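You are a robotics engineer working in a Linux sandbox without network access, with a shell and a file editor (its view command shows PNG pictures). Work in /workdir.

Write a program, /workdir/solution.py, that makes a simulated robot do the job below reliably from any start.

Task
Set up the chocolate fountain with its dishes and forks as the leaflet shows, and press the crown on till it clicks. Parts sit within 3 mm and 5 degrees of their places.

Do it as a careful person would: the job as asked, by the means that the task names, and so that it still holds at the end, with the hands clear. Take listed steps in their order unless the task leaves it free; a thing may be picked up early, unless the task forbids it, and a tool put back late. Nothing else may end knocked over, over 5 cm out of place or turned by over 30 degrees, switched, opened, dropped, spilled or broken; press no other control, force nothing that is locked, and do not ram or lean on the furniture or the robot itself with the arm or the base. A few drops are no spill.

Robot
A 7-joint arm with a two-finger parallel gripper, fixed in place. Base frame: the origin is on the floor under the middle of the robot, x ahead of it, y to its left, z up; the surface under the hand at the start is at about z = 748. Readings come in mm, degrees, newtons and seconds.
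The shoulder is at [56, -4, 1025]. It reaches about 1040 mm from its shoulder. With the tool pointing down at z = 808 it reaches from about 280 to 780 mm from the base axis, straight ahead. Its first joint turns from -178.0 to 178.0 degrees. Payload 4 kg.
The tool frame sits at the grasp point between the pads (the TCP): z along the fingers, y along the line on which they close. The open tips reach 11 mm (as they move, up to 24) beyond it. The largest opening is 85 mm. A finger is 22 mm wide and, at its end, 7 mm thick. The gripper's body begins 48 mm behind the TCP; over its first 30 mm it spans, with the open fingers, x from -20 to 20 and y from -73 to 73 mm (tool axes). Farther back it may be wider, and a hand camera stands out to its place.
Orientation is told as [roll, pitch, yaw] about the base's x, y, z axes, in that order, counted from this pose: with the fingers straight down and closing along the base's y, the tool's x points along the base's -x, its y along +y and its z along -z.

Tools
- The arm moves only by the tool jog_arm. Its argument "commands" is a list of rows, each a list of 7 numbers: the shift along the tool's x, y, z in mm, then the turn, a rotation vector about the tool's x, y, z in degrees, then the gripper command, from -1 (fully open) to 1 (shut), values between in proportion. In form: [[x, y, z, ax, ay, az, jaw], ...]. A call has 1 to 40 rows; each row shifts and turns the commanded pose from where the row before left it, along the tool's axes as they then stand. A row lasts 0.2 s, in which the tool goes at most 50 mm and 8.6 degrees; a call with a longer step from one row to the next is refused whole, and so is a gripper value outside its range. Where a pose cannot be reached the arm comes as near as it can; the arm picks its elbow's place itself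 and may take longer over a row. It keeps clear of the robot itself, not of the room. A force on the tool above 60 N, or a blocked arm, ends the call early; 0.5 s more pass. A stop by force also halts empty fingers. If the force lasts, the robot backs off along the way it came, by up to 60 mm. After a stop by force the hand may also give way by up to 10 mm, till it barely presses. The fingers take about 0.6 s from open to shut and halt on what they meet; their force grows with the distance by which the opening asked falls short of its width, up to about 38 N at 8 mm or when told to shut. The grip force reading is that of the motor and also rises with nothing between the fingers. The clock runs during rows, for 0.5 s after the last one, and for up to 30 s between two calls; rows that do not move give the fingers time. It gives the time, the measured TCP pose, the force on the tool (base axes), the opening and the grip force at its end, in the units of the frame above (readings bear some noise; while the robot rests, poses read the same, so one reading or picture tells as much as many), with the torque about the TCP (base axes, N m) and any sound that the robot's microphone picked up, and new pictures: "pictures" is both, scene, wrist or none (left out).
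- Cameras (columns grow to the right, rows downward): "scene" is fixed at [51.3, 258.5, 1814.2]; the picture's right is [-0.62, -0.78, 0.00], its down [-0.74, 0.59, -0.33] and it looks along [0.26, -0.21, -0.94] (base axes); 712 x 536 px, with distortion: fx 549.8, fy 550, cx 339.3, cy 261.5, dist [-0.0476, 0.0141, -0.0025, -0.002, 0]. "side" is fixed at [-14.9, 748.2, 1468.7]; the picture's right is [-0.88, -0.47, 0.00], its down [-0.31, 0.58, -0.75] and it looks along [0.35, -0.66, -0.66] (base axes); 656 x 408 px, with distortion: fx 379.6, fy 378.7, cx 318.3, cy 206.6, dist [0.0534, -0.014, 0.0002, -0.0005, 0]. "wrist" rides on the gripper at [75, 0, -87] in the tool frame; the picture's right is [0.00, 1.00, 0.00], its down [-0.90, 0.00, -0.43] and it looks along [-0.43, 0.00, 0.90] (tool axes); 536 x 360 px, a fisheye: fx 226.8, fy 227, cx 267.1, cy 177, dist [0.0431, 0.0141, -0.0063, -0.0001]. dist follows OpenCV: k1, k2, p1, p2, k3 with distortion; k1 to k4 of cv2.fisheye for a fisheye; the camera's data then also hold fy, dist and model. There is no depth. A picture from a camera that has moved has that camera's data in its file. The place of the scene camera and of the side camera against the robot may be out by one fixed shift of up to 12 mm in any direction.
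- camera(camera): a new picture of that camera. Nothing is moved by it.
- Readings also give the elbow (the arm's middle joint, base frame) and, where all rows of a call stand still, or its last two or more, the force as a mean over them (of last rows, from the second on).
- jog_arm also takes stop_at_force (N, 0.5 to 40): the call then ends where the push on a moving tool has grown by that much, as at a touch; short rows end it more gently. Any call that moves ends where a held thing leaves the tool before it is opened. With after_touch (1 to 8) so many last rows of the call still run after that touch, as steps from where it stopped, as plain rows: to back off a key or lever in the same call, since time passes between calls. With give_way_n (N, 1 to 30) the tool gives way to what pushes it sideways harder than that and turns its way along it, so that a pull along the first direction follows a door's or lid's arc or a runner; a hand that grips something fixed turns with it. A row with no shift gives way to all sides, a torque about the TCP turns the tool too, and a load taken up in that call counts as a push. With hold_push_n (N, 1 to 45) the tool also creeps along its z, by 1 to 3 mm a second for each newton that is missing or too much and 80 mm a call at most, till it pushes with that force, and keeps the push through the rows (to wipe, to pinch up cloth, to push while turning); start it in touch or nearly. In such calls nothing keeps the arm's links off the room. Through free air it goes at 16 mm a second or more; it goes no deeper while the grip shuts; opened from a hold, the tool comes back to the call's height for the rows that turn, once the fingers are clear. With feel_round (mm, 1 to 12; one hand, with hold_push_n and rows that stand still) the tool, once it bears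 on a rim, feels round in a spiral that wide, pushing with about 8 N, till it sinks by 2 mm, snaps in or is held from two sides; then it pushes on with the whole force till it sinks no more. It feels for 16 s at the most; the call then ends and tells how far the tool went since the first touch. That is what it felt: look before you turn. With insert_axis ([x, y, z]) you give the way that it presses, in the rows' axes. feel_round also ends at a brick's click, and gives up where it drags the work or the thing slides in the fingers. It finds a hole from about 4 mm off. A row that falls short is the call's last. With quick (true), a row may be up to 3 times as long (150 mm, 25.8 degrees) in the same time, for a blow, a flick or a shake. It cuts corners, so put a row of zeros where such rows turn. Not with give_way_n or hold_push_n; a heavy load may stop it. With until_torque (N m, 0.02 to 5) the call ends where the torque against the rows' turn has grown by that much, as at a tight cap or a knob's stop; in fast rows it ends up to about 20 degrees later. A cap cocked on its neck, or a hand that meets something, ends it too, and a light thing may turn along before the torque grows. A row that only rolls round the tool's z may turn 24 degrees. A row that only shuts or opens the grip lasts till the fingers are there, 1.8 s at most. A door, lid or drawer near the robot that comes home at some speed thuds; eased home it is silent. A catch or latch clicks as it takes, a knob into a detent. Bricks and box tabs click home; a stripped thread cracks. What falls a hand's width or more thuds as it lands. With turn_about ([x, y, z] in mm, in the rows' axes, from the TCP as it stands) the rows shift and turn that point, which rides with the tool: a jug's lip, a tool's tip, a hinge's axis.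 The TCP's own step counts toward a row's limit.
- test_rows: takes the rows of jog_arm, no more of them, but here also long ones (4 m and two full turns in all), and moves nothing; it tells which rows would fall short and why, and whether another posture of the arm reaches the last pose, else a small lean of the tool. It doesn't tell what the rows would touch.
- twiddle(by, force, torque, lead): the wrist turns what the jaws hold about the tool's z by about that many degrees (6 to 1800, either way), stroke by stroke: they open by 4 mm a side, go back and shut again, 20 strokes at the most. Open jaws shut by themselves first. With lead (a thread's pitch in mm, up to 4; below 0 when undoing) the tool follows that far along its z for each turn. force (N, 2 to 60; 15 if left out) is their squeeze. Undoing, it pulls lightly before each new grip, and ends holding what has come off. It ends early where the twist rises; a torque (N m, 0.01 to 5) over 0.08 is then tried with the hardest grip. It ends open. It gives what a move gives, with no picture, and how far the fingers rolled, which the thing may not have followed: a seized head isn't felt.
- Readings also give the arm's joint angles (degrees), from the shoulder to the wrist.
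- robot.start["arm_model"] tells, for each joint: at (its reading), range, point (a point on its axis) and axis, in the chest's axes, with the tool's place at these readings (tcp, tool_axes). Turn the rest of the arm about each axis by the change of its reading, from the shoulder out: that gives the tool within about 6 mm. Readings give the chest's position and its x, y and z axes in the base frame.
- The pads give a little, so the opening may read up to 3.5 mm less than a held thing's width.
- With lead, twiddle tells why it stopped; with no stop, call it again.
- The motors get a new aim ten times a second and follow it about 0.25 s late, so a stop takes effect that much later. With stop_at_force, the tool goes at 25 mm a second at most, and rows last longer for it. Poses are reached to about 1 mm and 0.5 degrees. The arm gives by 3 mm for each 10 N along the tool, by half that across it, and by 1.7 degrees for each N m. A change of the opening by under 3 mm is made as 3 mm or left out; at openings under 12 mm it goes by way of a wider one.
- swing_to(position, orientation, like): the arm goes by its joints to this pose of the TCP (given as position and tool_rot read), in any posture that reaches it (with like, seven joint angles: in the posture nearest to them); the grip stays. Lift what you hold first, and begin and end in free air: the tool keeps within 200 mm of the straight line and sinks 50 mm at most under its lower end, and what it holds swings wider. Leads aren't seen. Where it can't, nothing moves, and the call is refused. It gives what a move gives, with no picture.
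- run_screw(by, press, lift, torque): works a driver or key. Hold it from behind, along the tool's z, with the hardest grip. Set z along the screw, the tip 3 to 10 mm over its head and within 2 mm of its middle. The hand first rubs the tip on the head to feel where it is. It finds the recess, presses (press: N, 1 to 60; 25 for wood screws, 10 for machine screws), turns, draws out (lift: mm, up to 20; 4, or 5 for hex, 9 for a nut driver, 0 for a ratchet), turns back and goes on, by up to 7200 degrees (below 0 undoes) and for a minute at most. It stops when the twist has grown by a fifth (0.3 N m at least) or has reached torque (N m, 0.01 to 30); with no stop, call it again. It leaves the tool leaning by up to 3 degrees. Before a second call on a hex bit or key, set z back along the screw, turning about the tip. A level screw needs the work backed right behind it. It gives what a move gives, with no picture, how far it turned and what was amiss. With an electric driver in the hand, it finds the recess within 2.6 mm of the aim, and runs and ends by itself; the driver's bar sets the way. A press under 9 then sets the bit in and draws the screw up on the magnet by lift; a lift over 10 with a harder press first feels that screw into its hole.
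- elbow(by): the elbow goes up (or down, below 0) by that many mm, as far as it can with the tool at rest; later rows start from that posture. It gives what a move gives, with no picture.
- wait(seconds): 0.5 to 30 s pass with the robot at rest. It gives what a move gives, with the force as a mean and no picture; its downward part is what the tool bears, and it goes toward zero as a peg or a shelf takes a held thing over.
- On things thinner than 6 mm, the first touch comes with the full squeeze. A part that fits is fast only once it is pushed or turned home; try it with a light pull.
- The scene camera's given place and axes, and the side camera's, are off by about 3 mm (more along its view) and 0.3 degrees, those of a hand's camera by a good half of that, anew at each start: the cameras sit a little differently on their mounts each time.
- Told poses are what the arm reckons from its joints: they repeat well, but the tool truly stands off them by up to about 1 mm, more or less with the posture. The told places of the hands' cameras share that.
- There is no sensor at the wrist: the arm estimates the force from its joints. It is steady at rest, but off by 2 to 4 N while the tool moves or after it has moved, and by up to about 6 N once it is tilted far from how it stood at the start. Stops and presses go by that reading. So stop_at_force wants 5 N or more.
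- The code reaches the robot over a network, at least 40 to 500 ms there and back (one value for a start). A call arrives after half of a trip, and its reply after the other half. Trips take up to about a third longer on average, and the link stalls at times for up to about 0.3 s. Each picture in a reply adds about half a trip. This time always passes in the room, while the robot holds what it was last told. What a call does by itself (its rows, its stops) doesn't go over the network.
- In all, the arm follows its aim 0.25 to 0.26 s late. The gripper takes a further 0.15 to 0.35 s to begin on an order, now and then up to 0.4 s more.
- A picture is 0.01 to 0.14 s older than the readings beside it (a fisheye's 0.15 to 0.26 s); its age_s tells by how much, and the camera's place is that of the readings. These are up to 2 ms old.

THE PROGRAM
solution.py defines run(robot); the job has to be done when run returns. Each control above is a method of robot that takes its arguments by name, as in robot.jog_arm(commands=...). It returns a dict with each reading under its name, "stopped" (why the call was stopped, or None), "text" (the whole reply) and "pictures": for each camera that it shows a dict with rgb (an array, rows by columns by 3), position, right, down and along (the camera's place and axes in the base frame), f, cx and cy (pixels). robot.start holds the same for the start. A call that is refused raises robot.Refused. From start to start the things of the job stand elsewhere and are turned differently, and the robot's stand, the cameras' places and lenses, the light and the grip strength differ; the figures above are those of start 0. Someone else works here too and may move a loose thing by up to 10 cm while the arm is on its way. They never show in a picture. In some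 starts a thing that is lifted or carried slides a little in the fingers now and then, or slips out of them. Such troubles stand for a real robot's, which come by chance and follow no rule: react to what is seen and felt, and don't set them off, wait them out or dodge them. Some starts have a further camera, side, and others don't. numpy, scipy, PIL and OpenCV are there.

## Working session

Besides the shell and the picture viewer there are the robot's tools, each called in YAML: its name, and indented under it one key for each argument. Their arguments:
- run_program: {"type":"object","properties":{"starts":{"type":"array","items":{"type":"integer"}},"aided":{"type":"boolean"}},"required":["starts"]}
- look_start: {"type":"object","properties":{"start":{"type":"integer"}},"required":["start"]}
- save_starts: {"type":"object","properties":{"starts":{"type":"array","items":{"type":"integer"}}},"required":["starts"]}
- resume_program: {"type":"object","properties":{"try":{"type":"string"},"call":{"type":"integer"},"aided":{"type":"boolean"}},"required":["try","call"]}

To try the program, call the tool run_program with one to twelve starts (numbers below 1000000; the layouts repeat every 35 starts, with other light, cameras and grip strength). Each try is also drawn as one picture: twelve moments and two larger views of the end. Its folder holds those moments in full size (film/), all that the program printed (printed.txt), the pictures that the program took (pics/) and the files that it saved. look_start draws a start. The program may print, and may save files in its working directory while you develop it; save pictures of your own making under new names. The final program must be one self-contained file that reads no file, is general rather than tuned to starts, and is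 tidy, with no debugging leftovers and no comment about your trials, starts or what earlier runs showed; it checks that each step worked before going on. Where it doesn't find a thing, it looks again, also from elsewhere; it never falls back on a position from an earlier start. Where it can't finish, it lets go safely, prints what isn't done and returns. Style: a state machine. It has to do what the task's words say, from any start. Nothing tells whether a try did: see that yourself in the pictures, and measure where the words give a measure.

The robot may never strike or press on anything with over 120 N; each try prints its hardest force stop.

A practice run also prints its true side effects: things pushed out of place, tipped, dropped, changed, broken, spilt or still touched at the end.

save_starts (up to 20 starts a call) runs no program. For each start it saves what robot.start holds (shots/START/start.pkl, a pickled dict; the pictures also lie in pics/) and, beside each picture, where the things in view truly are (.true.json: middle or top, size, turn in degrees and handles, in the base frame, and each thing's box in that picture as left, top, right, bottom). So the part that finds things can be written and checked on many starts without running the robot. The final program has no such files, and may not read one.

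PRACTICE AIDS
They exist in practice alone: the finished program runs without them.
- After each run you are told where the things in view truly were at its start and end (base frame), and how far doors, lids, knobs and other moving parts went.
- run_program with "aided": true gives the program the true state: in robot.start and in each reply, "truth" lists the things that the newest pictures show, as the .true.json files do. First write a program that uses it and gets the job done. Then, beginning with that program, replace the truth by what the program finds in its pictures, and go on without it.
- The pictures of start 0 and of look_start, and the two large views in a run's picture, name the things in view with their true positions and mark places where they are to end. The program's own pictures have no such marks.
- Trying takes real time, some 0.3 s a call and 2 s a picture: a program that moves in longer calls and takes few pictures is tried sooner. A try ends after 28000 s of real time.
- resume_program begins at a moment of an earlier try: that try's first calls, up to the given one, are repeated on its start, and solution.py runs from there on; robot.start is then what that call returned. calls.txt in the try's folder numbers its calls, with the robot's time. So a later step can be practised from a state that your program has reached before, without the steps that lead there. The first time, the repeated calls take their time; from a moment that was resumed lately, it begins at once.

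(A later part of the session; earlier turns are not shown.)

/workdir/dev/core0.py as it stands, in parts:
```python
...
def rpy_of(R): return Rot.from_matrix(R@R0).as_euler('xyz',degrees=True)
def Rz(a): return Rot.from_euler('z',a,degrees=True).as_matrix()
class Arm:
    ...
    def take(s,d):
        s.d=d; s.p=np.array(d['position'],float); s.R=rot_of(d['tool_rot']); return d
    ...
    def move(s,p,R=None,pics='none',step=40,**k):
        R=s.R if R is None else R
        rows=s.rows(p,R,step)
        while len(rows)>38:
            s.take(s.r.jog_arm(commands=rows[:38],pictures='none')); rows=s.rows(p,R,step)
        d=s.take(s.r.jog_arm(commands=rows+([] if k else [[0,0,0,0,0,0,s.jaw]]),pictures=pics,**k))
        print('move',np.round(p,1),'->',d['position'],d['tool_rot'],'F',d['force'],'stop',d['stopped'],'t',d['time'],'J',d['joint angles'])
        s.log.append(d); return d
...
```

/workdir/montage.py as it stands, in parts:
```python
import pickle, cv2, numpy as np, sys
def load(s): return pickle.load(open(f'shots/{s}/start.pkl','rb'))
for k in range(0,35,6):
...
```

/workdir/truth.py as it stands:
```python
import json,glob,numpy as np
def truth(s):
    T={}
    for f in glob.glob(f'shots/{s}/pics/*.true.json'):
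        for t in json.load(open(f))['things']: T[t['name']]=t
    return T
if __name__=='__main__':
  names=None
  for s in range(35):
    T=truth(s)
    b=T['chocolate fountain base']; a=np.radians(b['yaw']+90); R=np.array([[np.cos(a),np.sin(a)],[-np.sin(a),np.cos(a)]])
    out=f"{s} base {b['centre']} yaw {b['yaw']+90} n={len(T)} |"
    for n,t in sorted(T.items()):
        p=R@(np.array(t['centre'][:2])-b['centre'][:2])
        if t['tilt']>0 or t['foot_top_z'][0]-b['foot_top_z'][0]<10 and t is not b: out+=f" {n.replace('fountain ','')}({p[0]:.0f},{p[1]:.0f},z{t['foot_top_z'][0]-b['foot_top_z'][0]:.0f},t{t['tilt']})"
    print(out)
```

View /workdir/v/a.jpg

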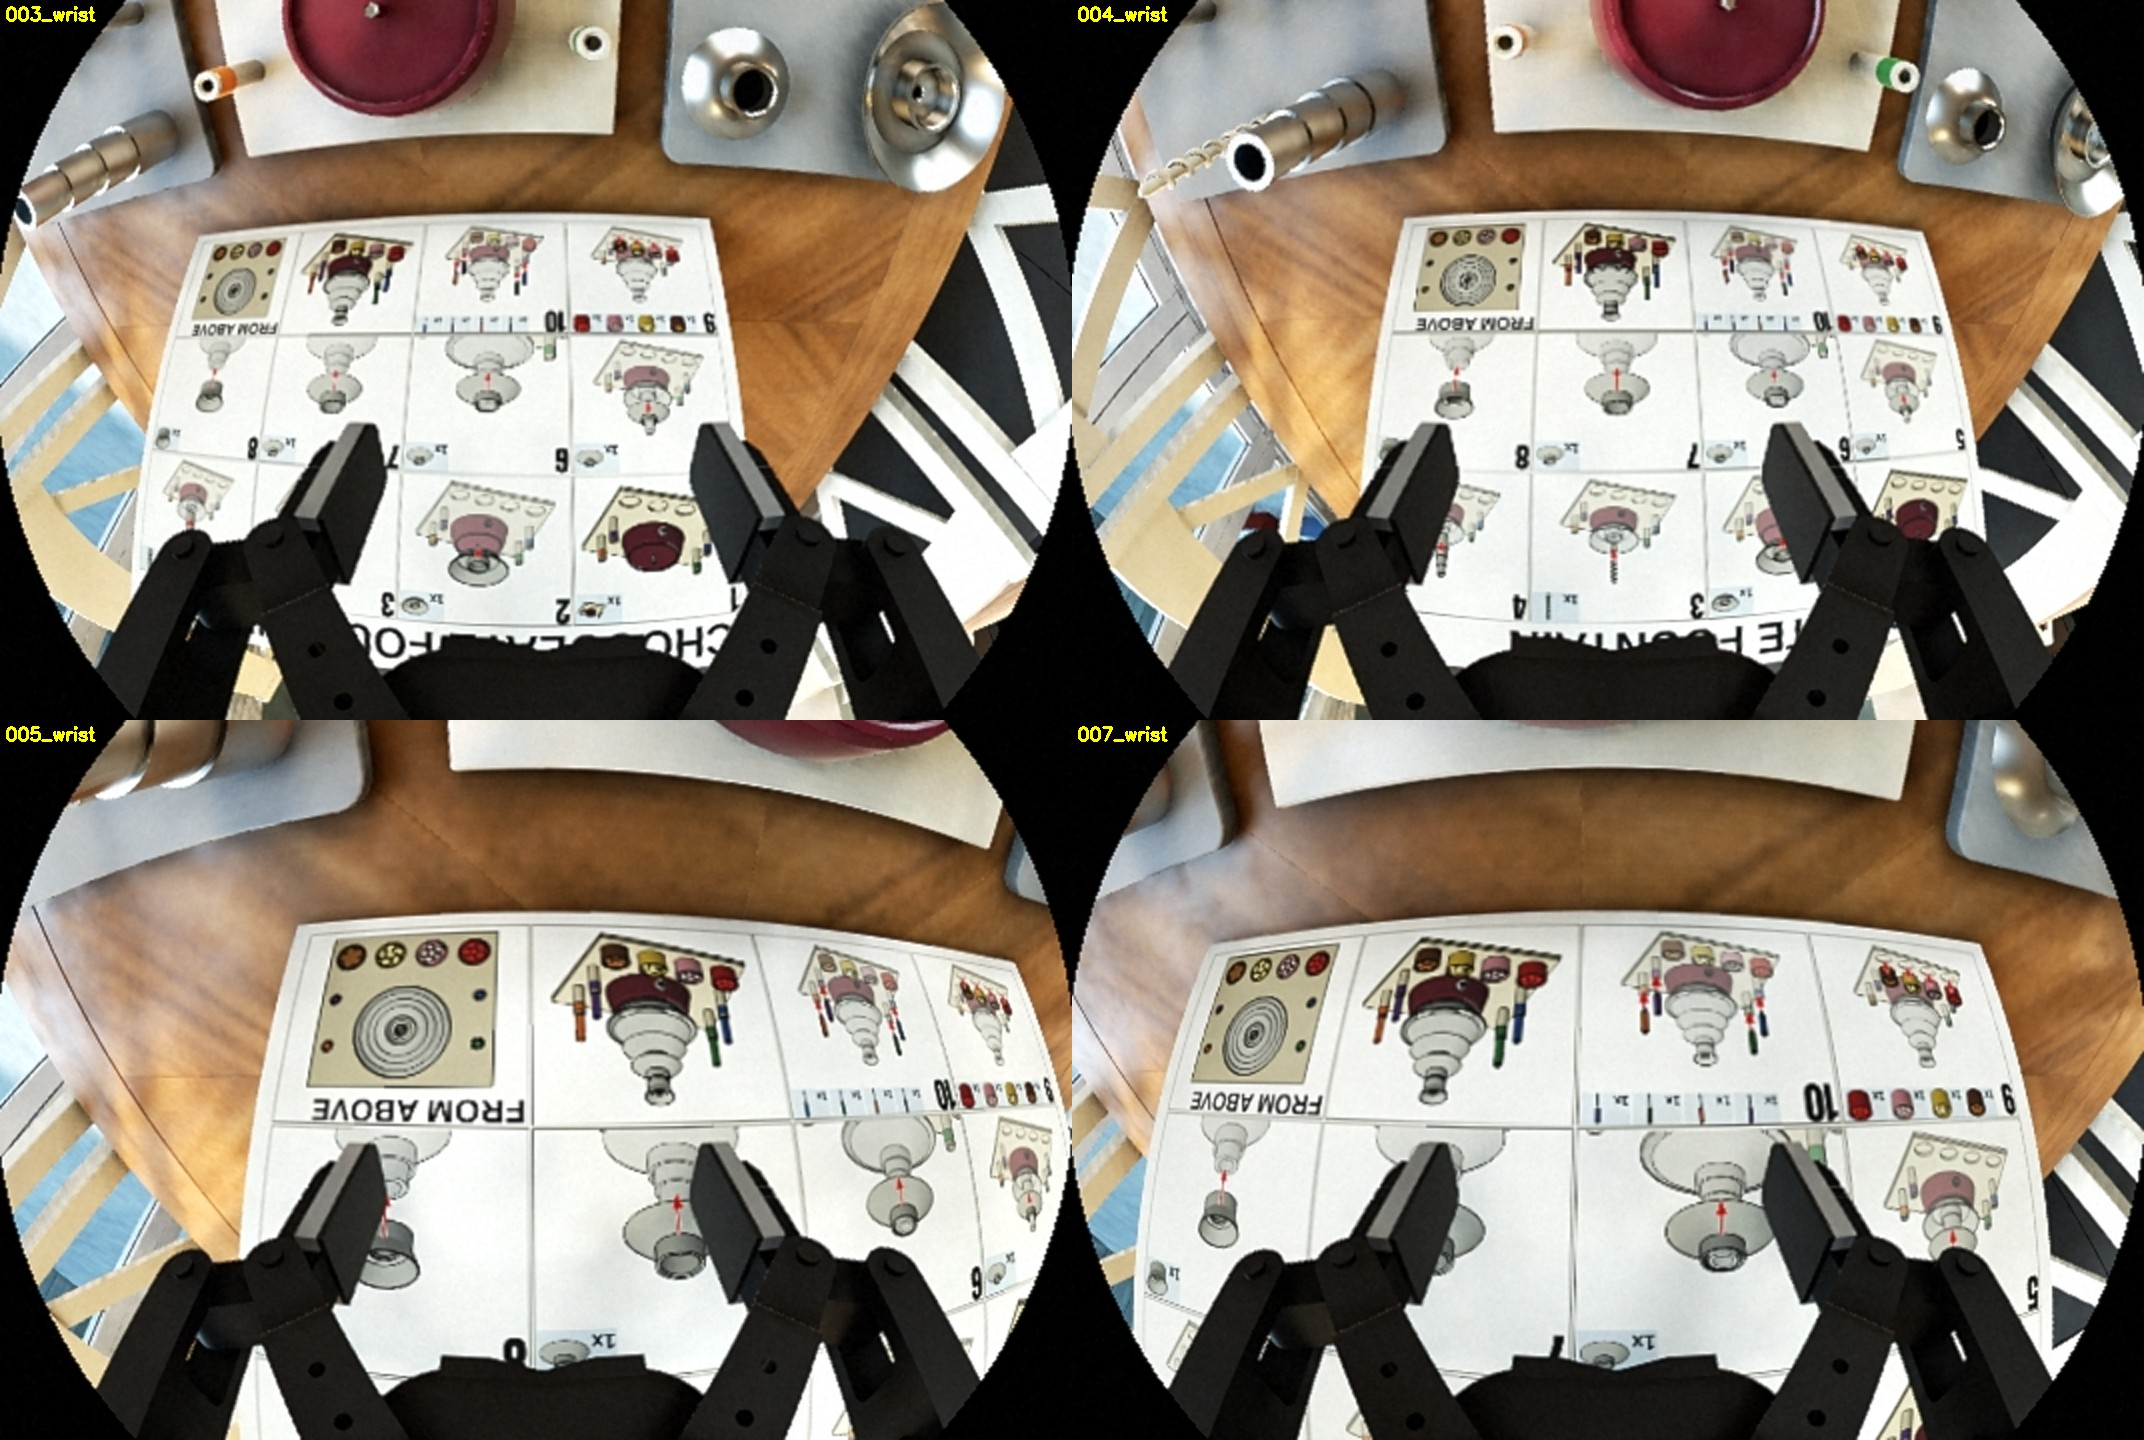

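View /workdir/runs/003_start0/film.png

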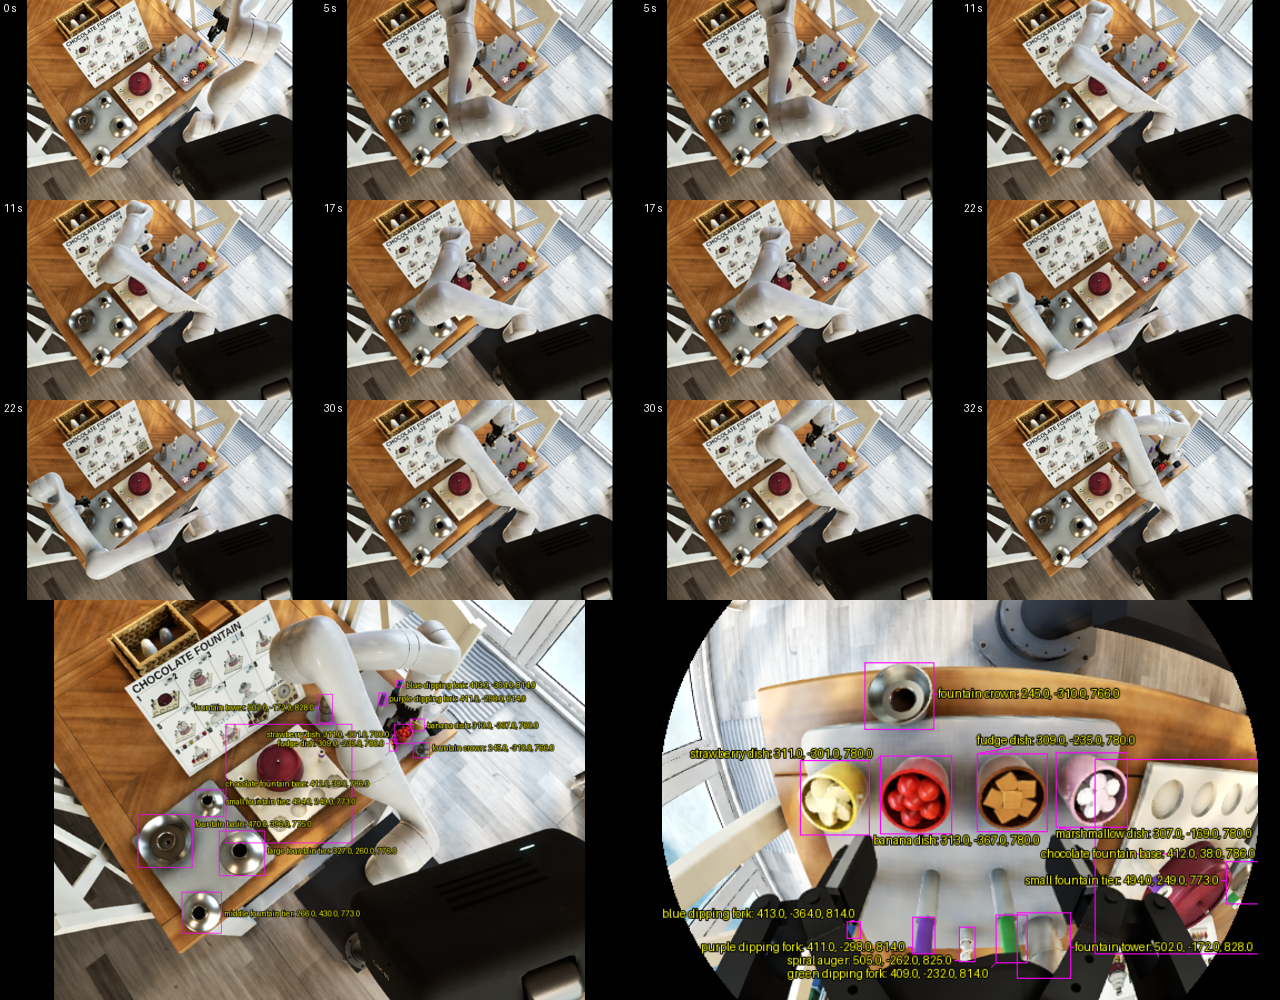

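View /workdir/v/b.jpg

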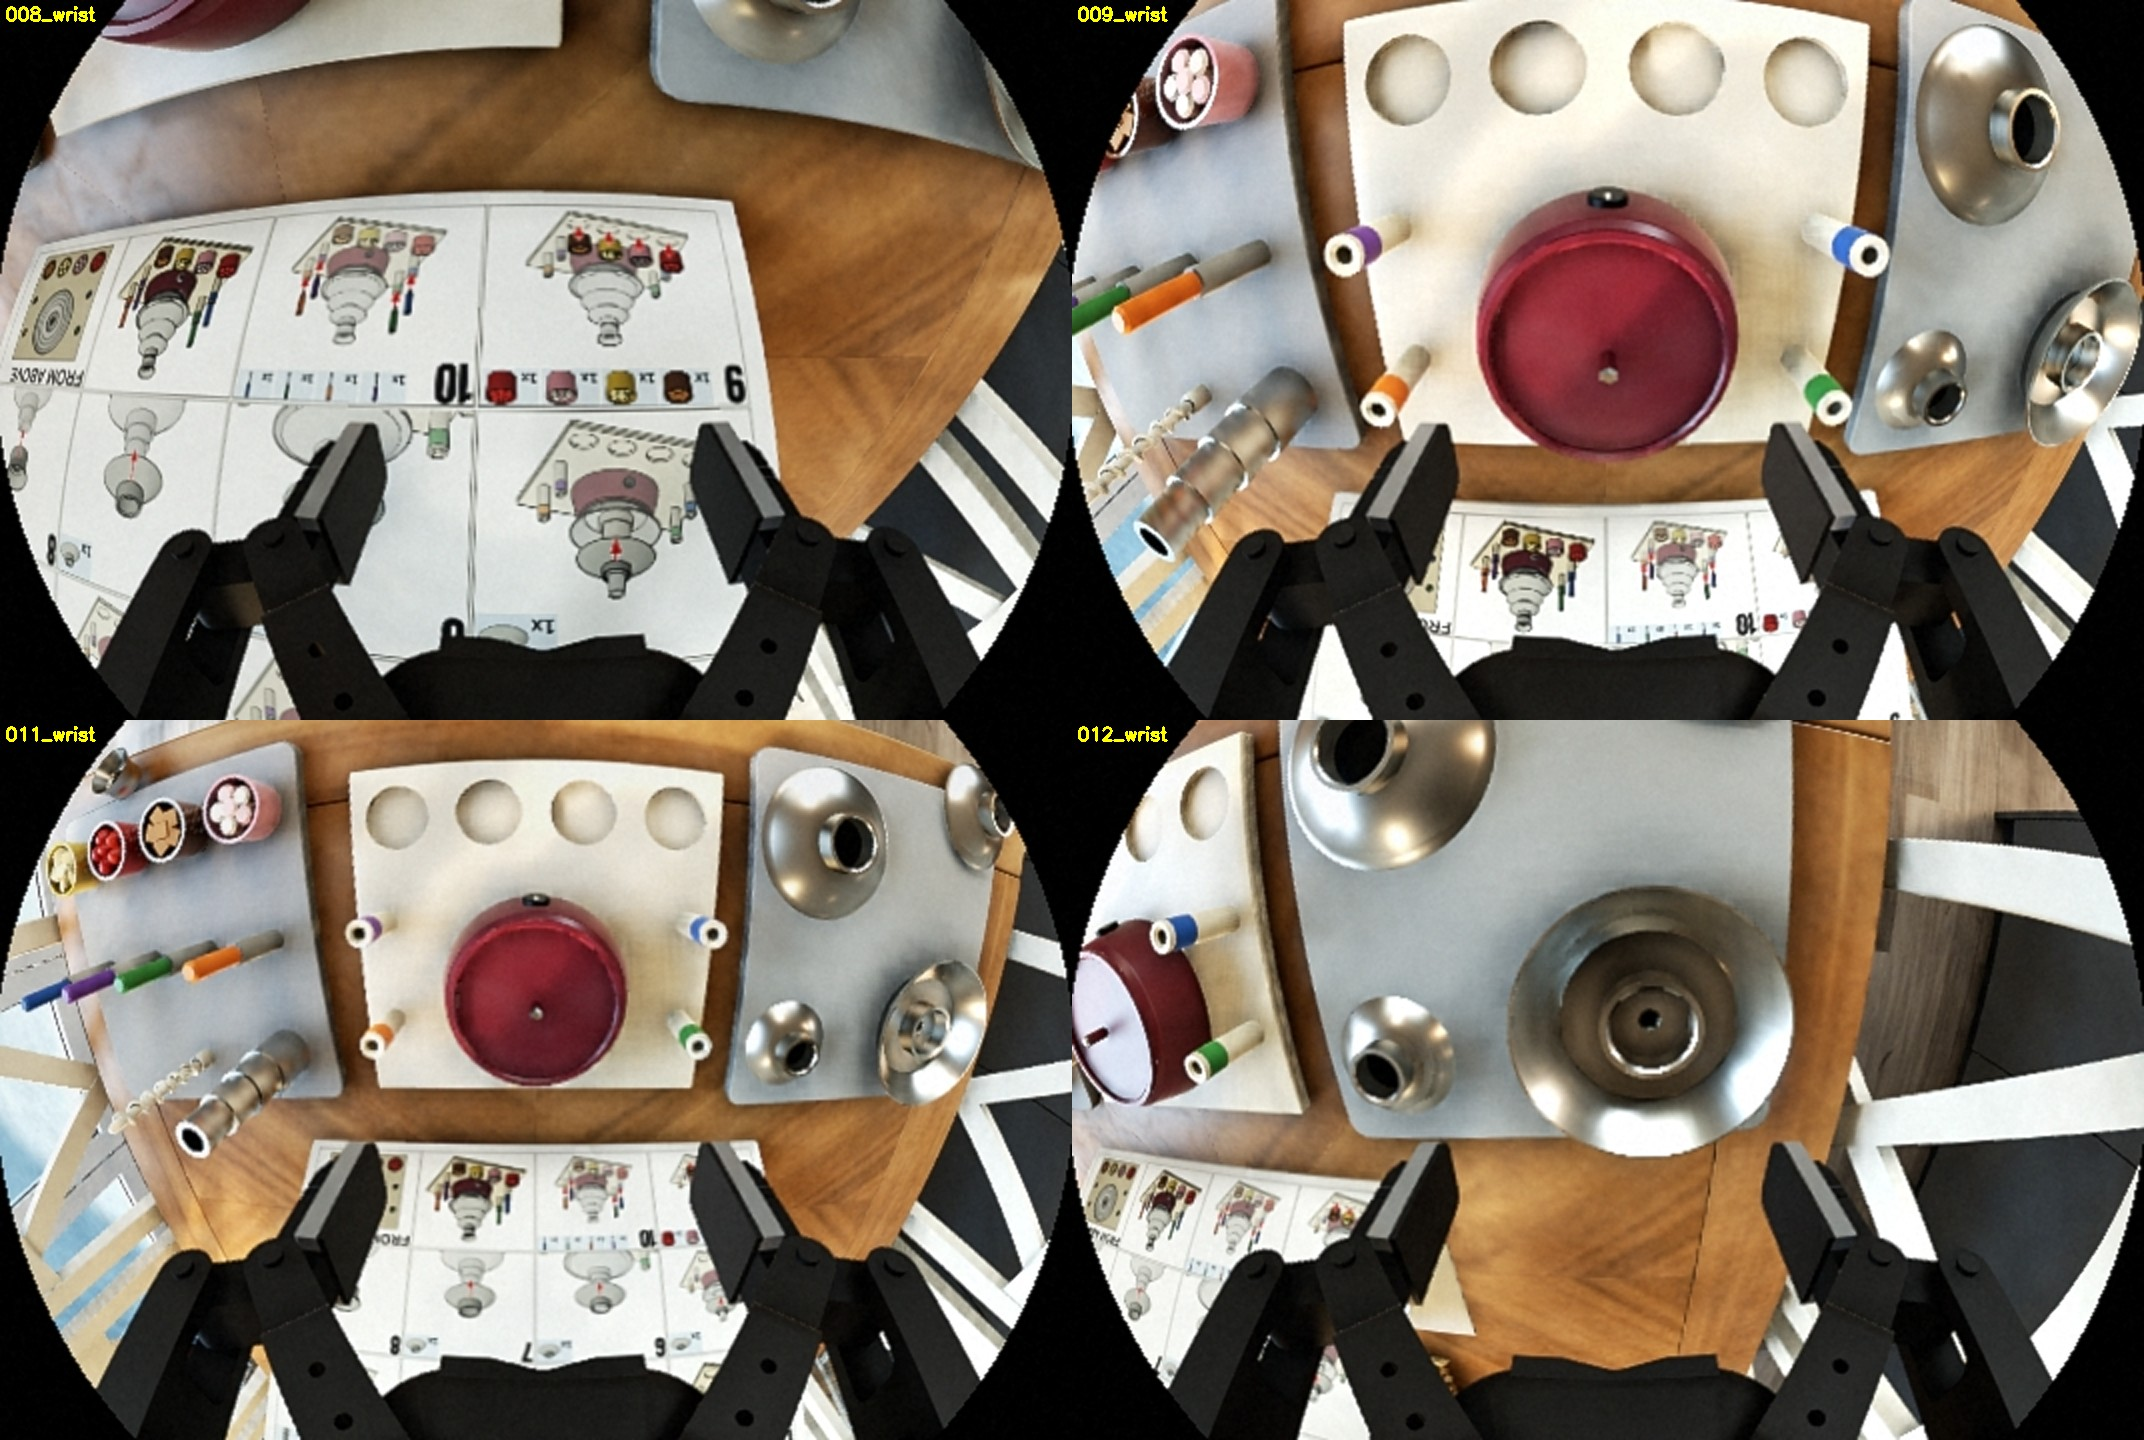

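View /workdir/v/c.jpg

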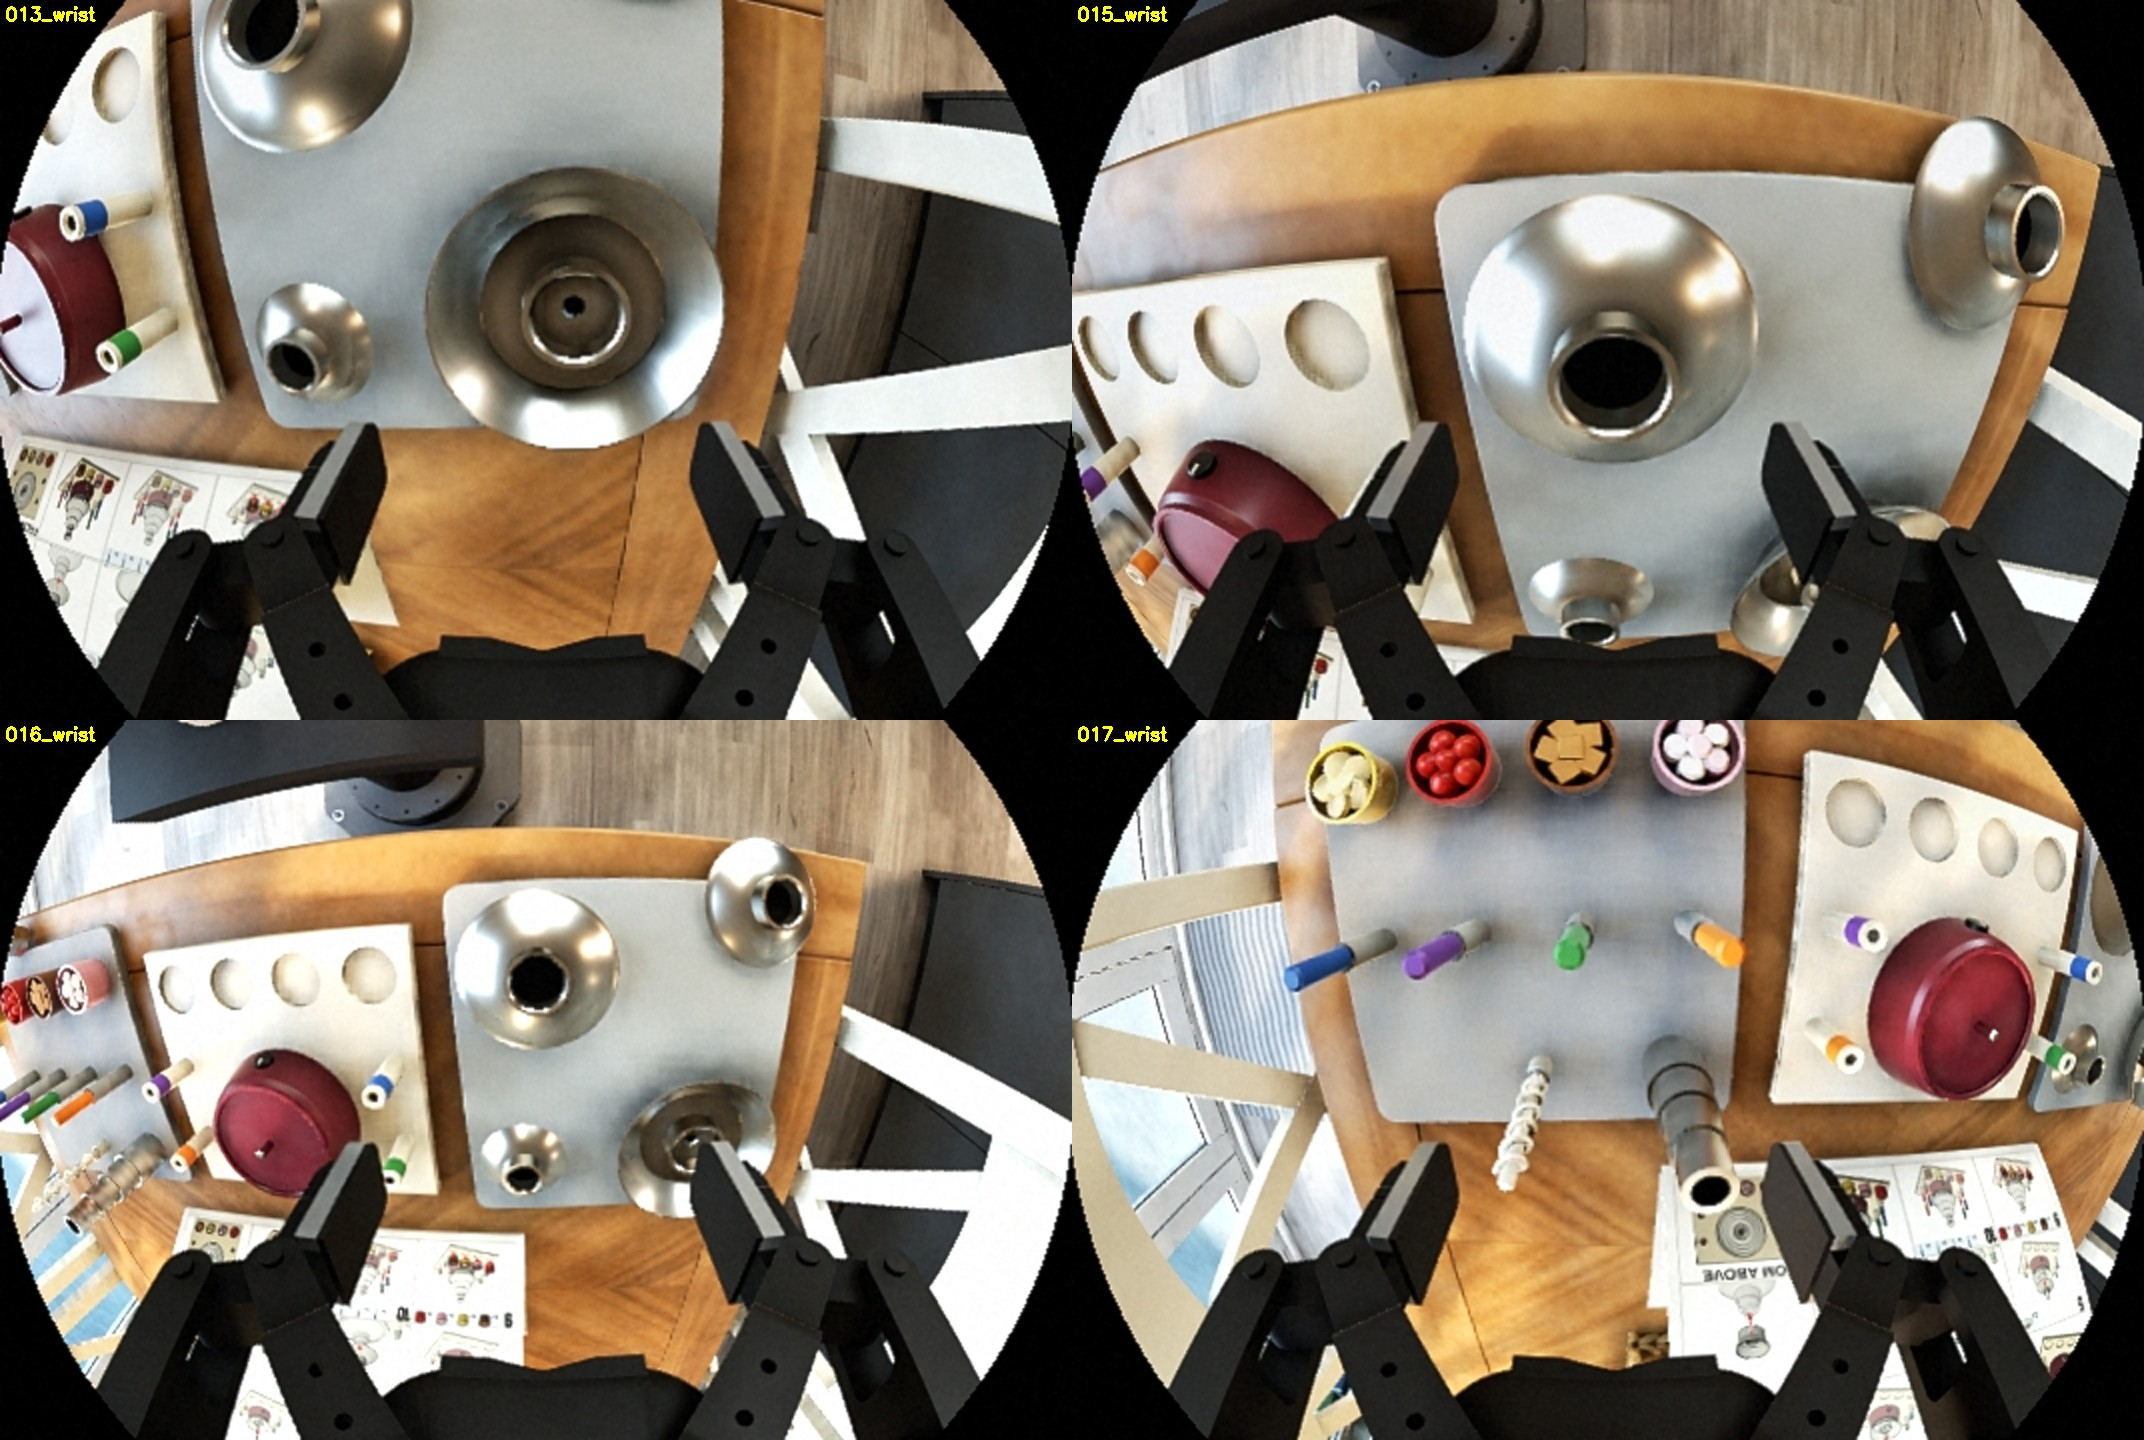

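```bash
cd /workdir; cat > dev/cam0.py <<'E'
import numpy as np, cv2, json, pickle
class Cam:
    def __init__(s,p):
        s.rgb=p.get('rgb'); s.pos=np.array(p['position'],float)
        M=np.array([p['right'],p['down'],p['along']],float); u,_,vt=np.linalg.svd(M); s.M=u@vt
        s.f=np.array([p['f'],p.get('fy',p['f'])]); s.c=np.array([p['cx'],p['cy']]); s.k=np.array(p['dist'],float); s.fish=p['model']=='fisheye'
    def project(s,P):
        q=(np.asarray(P,float)-s.pos)@s.M.T; k=s.k
        if s.fish:
            r=np.hypot(q[...,0],q[...,1])+1e-9; t=np.arctan2(r,q[...,2]); t2=t*t
            xy=q[...,:2]*(t*(1+t2*(k[0]+t2*(k[1]+t2*(k[2]+t2*k[3]))))/r)[...,None]
        else:
            x,y=q[...,0]/q[...,2],q[...,1]/q[...,2]; r2=x*x+y*y; g=1+r2*(k[0]+r2*(k[1]+r2*k[4]))
            xy=np.stack([x*g+2*k[2]*x*y+k[3]*(r2+2*x*x),y*g+k[2]*(r2+2*y*y)+2*k[3]*x*y],-1)
        return xy*s.f+s.c
    def ray(s,uv):
        uv=np.asarray(uv,float); K=np.array([[s.f[0],0,s.c[0]],[0,s.f[1],s.c[1]],[0,0,1]])
        fn=cv2.fisheye.undistortPoints if s.fish else cv2.undistortPoints
        xy=fn(uv.reshape(-1,1,2),K,s.k).reshape(uv.shape)
        d=np.concatenate([xy,np.ones(uv.shape[:-1]+(1,))],-1)@s.M
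        return d/np.linalg.norm(d,axis=-1,keepdims=True)
    def at_z(s,uv,z):
        d=s.ray(uv); return s.pos+d*((z-s.pos[2])/d[...,2])[...,None]
    def sample(s,P,img=None):
        uv=s.project(P).astype(np.float32)
        return cv2.remap(s.rgb if img is None else img,uv[...,0],uv[...,1],cv2.INTER_CUBIC)
def loadcam(png):
    p=json.load(open(png[:-4]+'.json')); p['rgb']=cv2.imread(png)[:,:,::-1].copy(); return Cam(p)
def tri(cams,uvs):
    A=np.zeros((3,3));b=np.zeros(3)
    for c,uv in zip(cams,uvs):
        d=c.ray(np.array(uv,float)); Q=np.eye(3)-np.outer(d,d); A+=Q; b+=Q@c.pos
    P=np.linalg.solve(A,b); return P,[np.round(c.project(P)-uv,1) for c,uv in zip(cams,uvs)]
E
cat > t3.py <<'E'
import sys; sys.path.insert(0,'dev')
from cam0 import *
from truth import truth
L=lambda n: loadcam(f'runs/003_start0/pics/{n:03d}_wrist.png')
h=lambda x,y:((x%1072)/2-.25,(y%720)/2-.25)
# leaflet bottom corners
A=tri([L(3),L(4),L(5)],[h(200,235),h(1404,218),h(298,925)]);B=tri([L(3),L(4),L(8)],[h(710,218),h(1922,229),h(734,201)]);print(A,B)
sc=loadcam('shots/0/pics/000_scene.png'); sd=loadcam('shots/0/pics/000_side.png')
print(tri([sc,sd],[(80+45/3,355/3),(137,129)]),tri([sc,sd],[(80+622/3,0),(245,69)]))
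E
python3 t3.py
```

```text
(array([ 597.44745126, -176.62830971,  747.02535603]), [array([-0. , -0.4]), array([ 0.3, -0.1]), array([-0.4,  0.8])]) (array([597.4446308 , 254.90472925, 746.34012451]), [array([ 0. , -0.3]), array([-0.1,  0.6]), array([ 0.1, -0.6])])
(array([ 735.27950023,  246.39584091, 1012.58415339]), [array([0.9, 0.5]), array([-0.7, -0.3])]) (array([ 731.09604059, -165.54344523, 1015.2279511 ]), [array([1.8, 1.3]), array([-1.2, -0.6])])
```

```bash
cd /workdir; cat > t4.py <<'E'
import sys; sys.path.insert(0,'dev')
from cam0 import *
from truth import truth
ims=[]
for s in range(35):
    T=truth(s); b=T['chocolate fountain base']; a=np.radians(b['yaw']+90); R=np.array([[np.cos(a),-np.sin(a),0],[np.sin(a),np.cos(a),0],[0,0,1]])
    d=pickle.load(open(f'shots/{s}/start.pkl','rb'))
    v,u=np.meshgrid(np.linspace(.42,-.06,130),np.linspace(60,-240,270),indexing='ij')
    P=np.stack([185+v*138,u,v*267],-1)@R.T+[*b['centre'][:2],747]
    im=Cam(d['pictures']['scene']).sample(P)[:,:,::-1].copy(); cv2.putText(im,str(s),(5,20),0,.6,(255,0,0),2); ims.append(im)
ims.append(ims[0]*0)
cv2.imwrite('v/a.jpg',cv2.resize(np.vstack([np.hstack(ims[i:i+6]) for i in range(0,36,6)]),None,fx=1.3,fy=1.3,interpolation=cv2.INTER_CUBIC),[1,92])
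E
python3 t4.py
```

```text
(no output)
```

View /workdir/v/a.jpg

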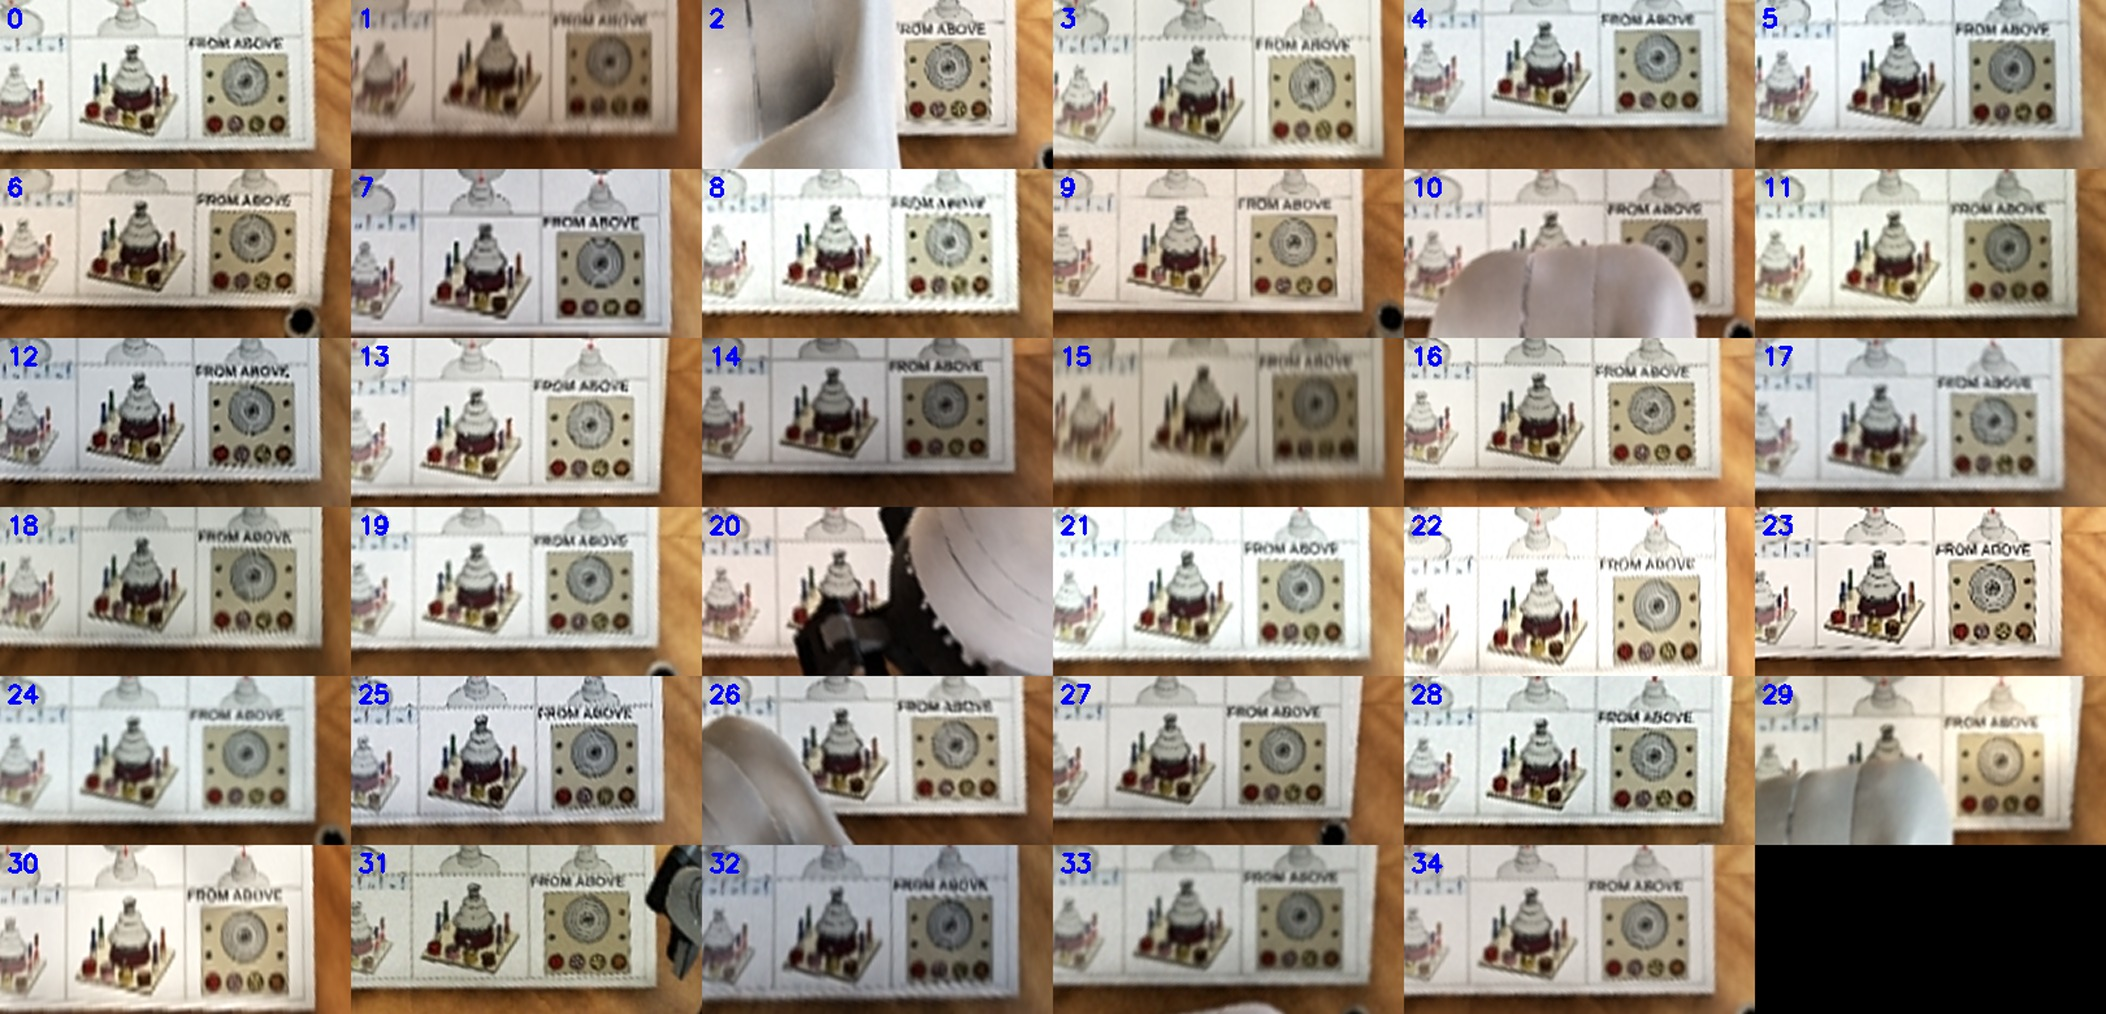

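```bash
cd /workdir; cat >> dev/core0.py <<'E'
class Kin:
    def __init__(s,start):
        m=start['arm_model']; o=np.array(start['chest position']); C=np.array(start['chest axes']).T
        s.q0=np.array(m['at']); s.lim=np.array(m['range']); s.pt=np.array(m['point'])@C.T+o; s.ax=np.array(m['axis'])@C.T
        s.ax/=np.linalg.norm(s.ax,axis=1,keepdims=True)
        s.tcp=C@m['tcp']+o; s.Rt=C@np.array(m['tool_axes']).T
    def fk(s,q):
        R=np.eye(3); t=np.zeros(3); P=[];A=[]
        for p,a,d in zip(s.pt,s.ax,np.radians(q-s.q0)):
            P.append(R@p+t); A.append(R@a); Q=Rot.from_rotvec(a*d).as_matrix(); t=t+R@(p-Q@p); R=R@Q
        return R@s.tcp+t,R@s.Rt,np.array(P),np.array(A)
    def ik(s,p,R):
        az=np.degrees(np.arctan2(p[1]-s.pt[0,1],p[0]-s.pt[0,0]))
        best=None
        for j7 in (0,-90,90):
            q=np.array([az,35,0,80,0,60,j7],float); free=[0,1,3,4,5,6]
            for i in range(40):
                x,Q,P,A=s.fk(q); e=np.r_[(p-x)/300,Rot.from_matrix(R@Q.T).as_rotvec()]
                if np.linalg.norm(e)<1e-3: break
                J=np.vstack([np.cross(A,x-P).T/300,A.T])[:,free]
                dq=np.degrees(np.linalg.solve(J.T@J+.003*np.eye(6),J.T@e)); q[free]+=dq*min(1,25/abs(dq).max()); q=np.clip(q,s.lim[:,0],s.lim[:,1])
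            if best is None or np.linalg.norm(e)<best[0]: best=(np.linalg.norm(e),q)
            if best[0]<1e-3: break
        return best[1],best[0]
def tool(az,tilt=0):
    "camera toward azimuth az; tips lean toward az by tilt"
    return Rz(az)@Rot.from_euler('y',-tilt,degrees=True).as_matrix()@np.diag([1.,-1,-1])
def swing(a,k,p,R):
    q,e=k.ik(np.array(p,float),R); print('ik',q.round(1),e)
    d=a.take(a.r.swing_to(position=[float(x) for x in p],orientation=[float(x) for x in rpy_of(R)],like=[float(x) for x in q])); print(d['text']); a.log.append(d)
E
cat > t5.py <<'E'
import sys; sys.path.insert(0,'dev')
from core0 import *
from truth import truth
for s in range(35):
    d=pickle.load(open(f'shots/{s}/start.pkl','rb')); k=Kin(d); T=truth(s)
    r={n:np.hypot(t['centre'][0]-60,t['centre'][1]) for n,t in T.items()}
    o=sorted(r,key=r.get)
    print(s,d['joint angles'],[(n,int(r[n])) for n in o[:1]+o[-3:]])
print(k.ik(np.array([450,38,1100.]),tool(0)),k.ik(np.array([450,38,800.]),tool(0,30)),k.ik(np.array([900,38,780.]),tool(0,30)),k.ik(np.array([380,0,780.]),tool(0,30)))
print(tool(0,30))
E
python3 t5.py
```

```text
0 [-49.0, 14.6, 4.2, 88.0, -1.2, 77.5, -126.7] [('marshmallow dish', 299), ('blue dipping fork', 507), ('spiral auger', 516), ('fountain basin', 570)]
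1 [35.3, 14.7, -8.1, 86.7, 2.1, 78.6, 136.5] [('strawberry dish', 346), ('middle fountain tier', 669), ('small fountain tier', 681), ('fountain basin', 760)]
2 [53.4, 16.4, -2.1, 88.0, 0.6, 75.6, 124.5] [('fudge dish', 318), ('small fountain tier', 629), ('fountain crown', 648), ('fountain basin', 696)]
3 [56.3, 21.9, -1.8, 86.2, 0.7, 71.9, 121.8] [('marshmallow dish', 311), ('spiral auger', 585), ('fountain basin', 622), ('fountain crown', 632)]
4 [95.6, 20.7, 4.3, 80.3, -1.5, 78.9, 88.7] [('strawberry dish', 420), ('middle fountain tier', 774), ('small fountain tier', 775), ('fountain basin', 848)]
5 [43.3, 14.4, -3.1, 83.9, 0.9, 81.7, 133.6] [('marshmallow dish', 476), ('fountain crown', 715), ('small fountain tier', 741), ('fountain basin', 805)]
6 [80.7, 17.4, -1.1, 88.1, 0.3, 74.6, 98.1] [('marshmallow dish', 272), ('small fountain tier', 577), ('fountain crown', 604), ('fountain basin', 646)]
7 [59.9, 15.4, 2.2, 79.9, -0.6, 84.6, 122.3] [('marshmallow dish', 258), ('middle fountain tier', 607), ('small fountain tier', 612), ('fountain basin', 693)]
8 [-32.9, 25.1, -73.8, 81.2, 24.1, 91.2, 141.2] [('marshmallow dish', 338), ('small fountain tier', 576), ('fountain crown', 595), ('fountain basin', 644)]
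9 [122.4, -42.9, 78.0, 85.8, 42.8, 101.1, 141.7] [('marshmallow dish', 346), ('spiral auger', 564), ('small fountain tier', 578), ('fountain basin', 647)]
10 [44.0, 16.5, -2.8, 92.3, 0.9, 71.3, 133.0] [('marshmallow dish', 409), ('fountain crown', 672), ('small fountain tier', 696), ('fountain basin', 764)]
11 [55.2, 35.2, 91.8, 88.5, -35.2, 92.1, -144.6] [('marshmallow dish', 479), ('fountain crown', 718), ('small fountain tier', 741), ('fountain basin', 805)]
12 [39.9, 13.4, 0.8, 79.9, -0.3, 86.7, 140.9] [('fountain tower', 360), ('middle fountain tier', 702), ('small fountain tier', 703), ('fountain basin', 787)]
13 [79.9, 6.8, -1.5, 87.8, 0.2, 85.5, 98.6] [('strawberry dish', 281), ('small fountain tier', 641), ('middle fountain tier', 669), ('fountain basin', 728)]
14 [81.6, 13.6, -3.7, 82.6, 0.9, 83.8, 94.8] [('marshmallow dish', 431), ('small fountain tier', 683), ('fountain crown', 684), ('fountain basin', 740)]
15 [-25.7, 31.3, -64.1, 83.0, 28.1, 83.0, 141.5] [('marshmallow dish', 263), ('spiral auger', 522), ('fountain crown', 572), ('fountain basin', 587)]
16 [84.7, 11.8, -23.7, 87.6, 4.8, 81.6, 71.3] [('banana dish', 272), ('middle fountain tier', 655), ('small fountain tier', 673), ('fountain basin', 767)]
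17 [25.5, 27.6, -14.4, 77.9, 6.8, 75.2, 139.9] [('strawberry dish', 362), ('small fountain tier', 752), ('middle fountain tier', 770), ('fountain basin', 834)]
18 [66.2, 17.2, -0.1, 84.4, 0.1, 78.4, 113.7] [('banana dish', 315), ('small fountain tier', 711), ('middle fountain tier', 718), ('fountain basin', 799)]
19 [69.9, 23.6, -0.8, 81.9, 0.3, 74.5, 109.3] [('marshmallow dish', 369), ('middle fountain tier', 643), ('small fountain tier', 656), ('fountain basin', 734)]
20 [-29.9, 28.3, -62.0, 81.5, 24.8, 84.8, 148.5] [('fountain tower', 282), ('small fountain tier', 509), ('spiral auger', 522), ('fountain basin', 579)]
21 [-45.8, 36.9, -90.2, 83.1, 37.1, 95.7, 139.8] [('marshmallow dish', 308), ('small fountain tier', 586), ('fountain crown', 604), ('fountain basin', 658)]
22 [49.9, 9.6, -1.9, 88.3, 0.3, 82.0, 128.4] [('banana dish', 278), ('small fountain tier', 636), ('middle fountain tier', 652), ('fountain basin', 727)]
23 [75.7, 6.2, -0.5, 90.4, 0.1, 83.4, 103.8] [('marshmallow dish', 374), ('middle fountain tier', 682), ('small fountain tier', 692), ('fountain basin', 772)]
24 [65.8, 4.9, -0.5, 91.9, 0.0, 83.2, 113.7] [('strawberry dish', 403), ('fountain crown', 672), ('small fountain tier', 699), ('fountain basin', 765)]
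25 [60.2, 15.3, 2.9, 79.0, -0.8, 85.7, 122.6] [('banana dish', 393), ('middle fountain tier', 699), ('small fountain tier', 722), ('fountain basin', 802)]
26 [71.9, 19.0, -5.6, 84.1, 1.8, 77.0, 102.4] [('marshmallow dish', 411), ('spiral auger', 629), ('fountain basin', 666), ('fountain crown', 673)]
27 [63.2, 4.5, -0.3, 91.4, 0.0, 84.1, 116.5] [('marshmallow dish', 442), ('middle fountain tier', 743), ('small fountain tier', 756), ('fountain basin', 823)]
28 [70.1, 18.0, -1.6, 83.9, 0.5, 78.2, 108.3] [('marshmallow dish', 364), ('small fountain tier', 625), ('fountain crown', 648), ('fountain basin', 685)]
29 [53.9, 14.8, 0.8, 79.8, -0.2, 85.4, 127.2] [('marshmallow dish', 359), ('middle fountain tier', 722), ('small fountain tier', 752), ('fountain basin', 834)]
30 [58.9, 21.6, -0.2, 85.6, 0.0, 72.9, 121.0] [('marshmallow dish', 325), ('small fountain tier', 629), ('middle fountain tier', 639), ('fountain basin', 718)]
31 [53.2, 14.9, 0.6, 80.1, -0.2, 85.0, 127.4] [('fountain tower', 258), ('small fountain tier', 673), ('middle fountain tier', 706), ('fountain basin', 767)]
32 [-3.0, 12.1, -40.4, 87.9, 7.9, 82.8, 142.3] [('strawberry dish', 374), ('middle fountain tier', 642), ('small fountain tier', 660), ('fountain basin', 735)]
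33 [52.7, 11.6, -1.2, 96.9, 0.3, 71.4, 126.1] [('fudge dish', 354), ('middle fountain tier', 745), ('small fountain tier', 752), ('fountain basin', 834)]
34 [-51.7, 31.1, -84.3, 82.0, 31.1, 93.9, 150.7] [('marshmallow dish', 386), ('small fountain tier', 673), ('fountain crown', 692), ('fountain basin', 735)]
(array([ 5.37787407e+00,  1.07855011e+01,  0.00000000e+00,  8.44355648e+01,
       -5.79055712e-03,  8.47726330e+01, -5.37077440e+00]), np.float64(0.00011573110957662442)) (array([  8.8702617 ,  31.91473709,   0.        , 145.        ,
        -9.71071343, -27.15640743,   0.95886109]), np.float64(0.007972125037772303)) (array([ 3.06554774, 70.11267937,  0.        , 42.30333511,  2.50086512,
       37.63824852, -4.6403159 ]), np.float64(0.00011301726869889635)) (array([ -0.44150358,  34.60026423,   0.        , 145.        ,
         0.32314194, -44.56713603,   0.15053415]), np.float64(0.5680215876569404))
[[ 0.8660254  0.         0.5      ]
 [ 0.        -1.         0.       ]
 [ 0.5        0.        -0.8660254]]
```

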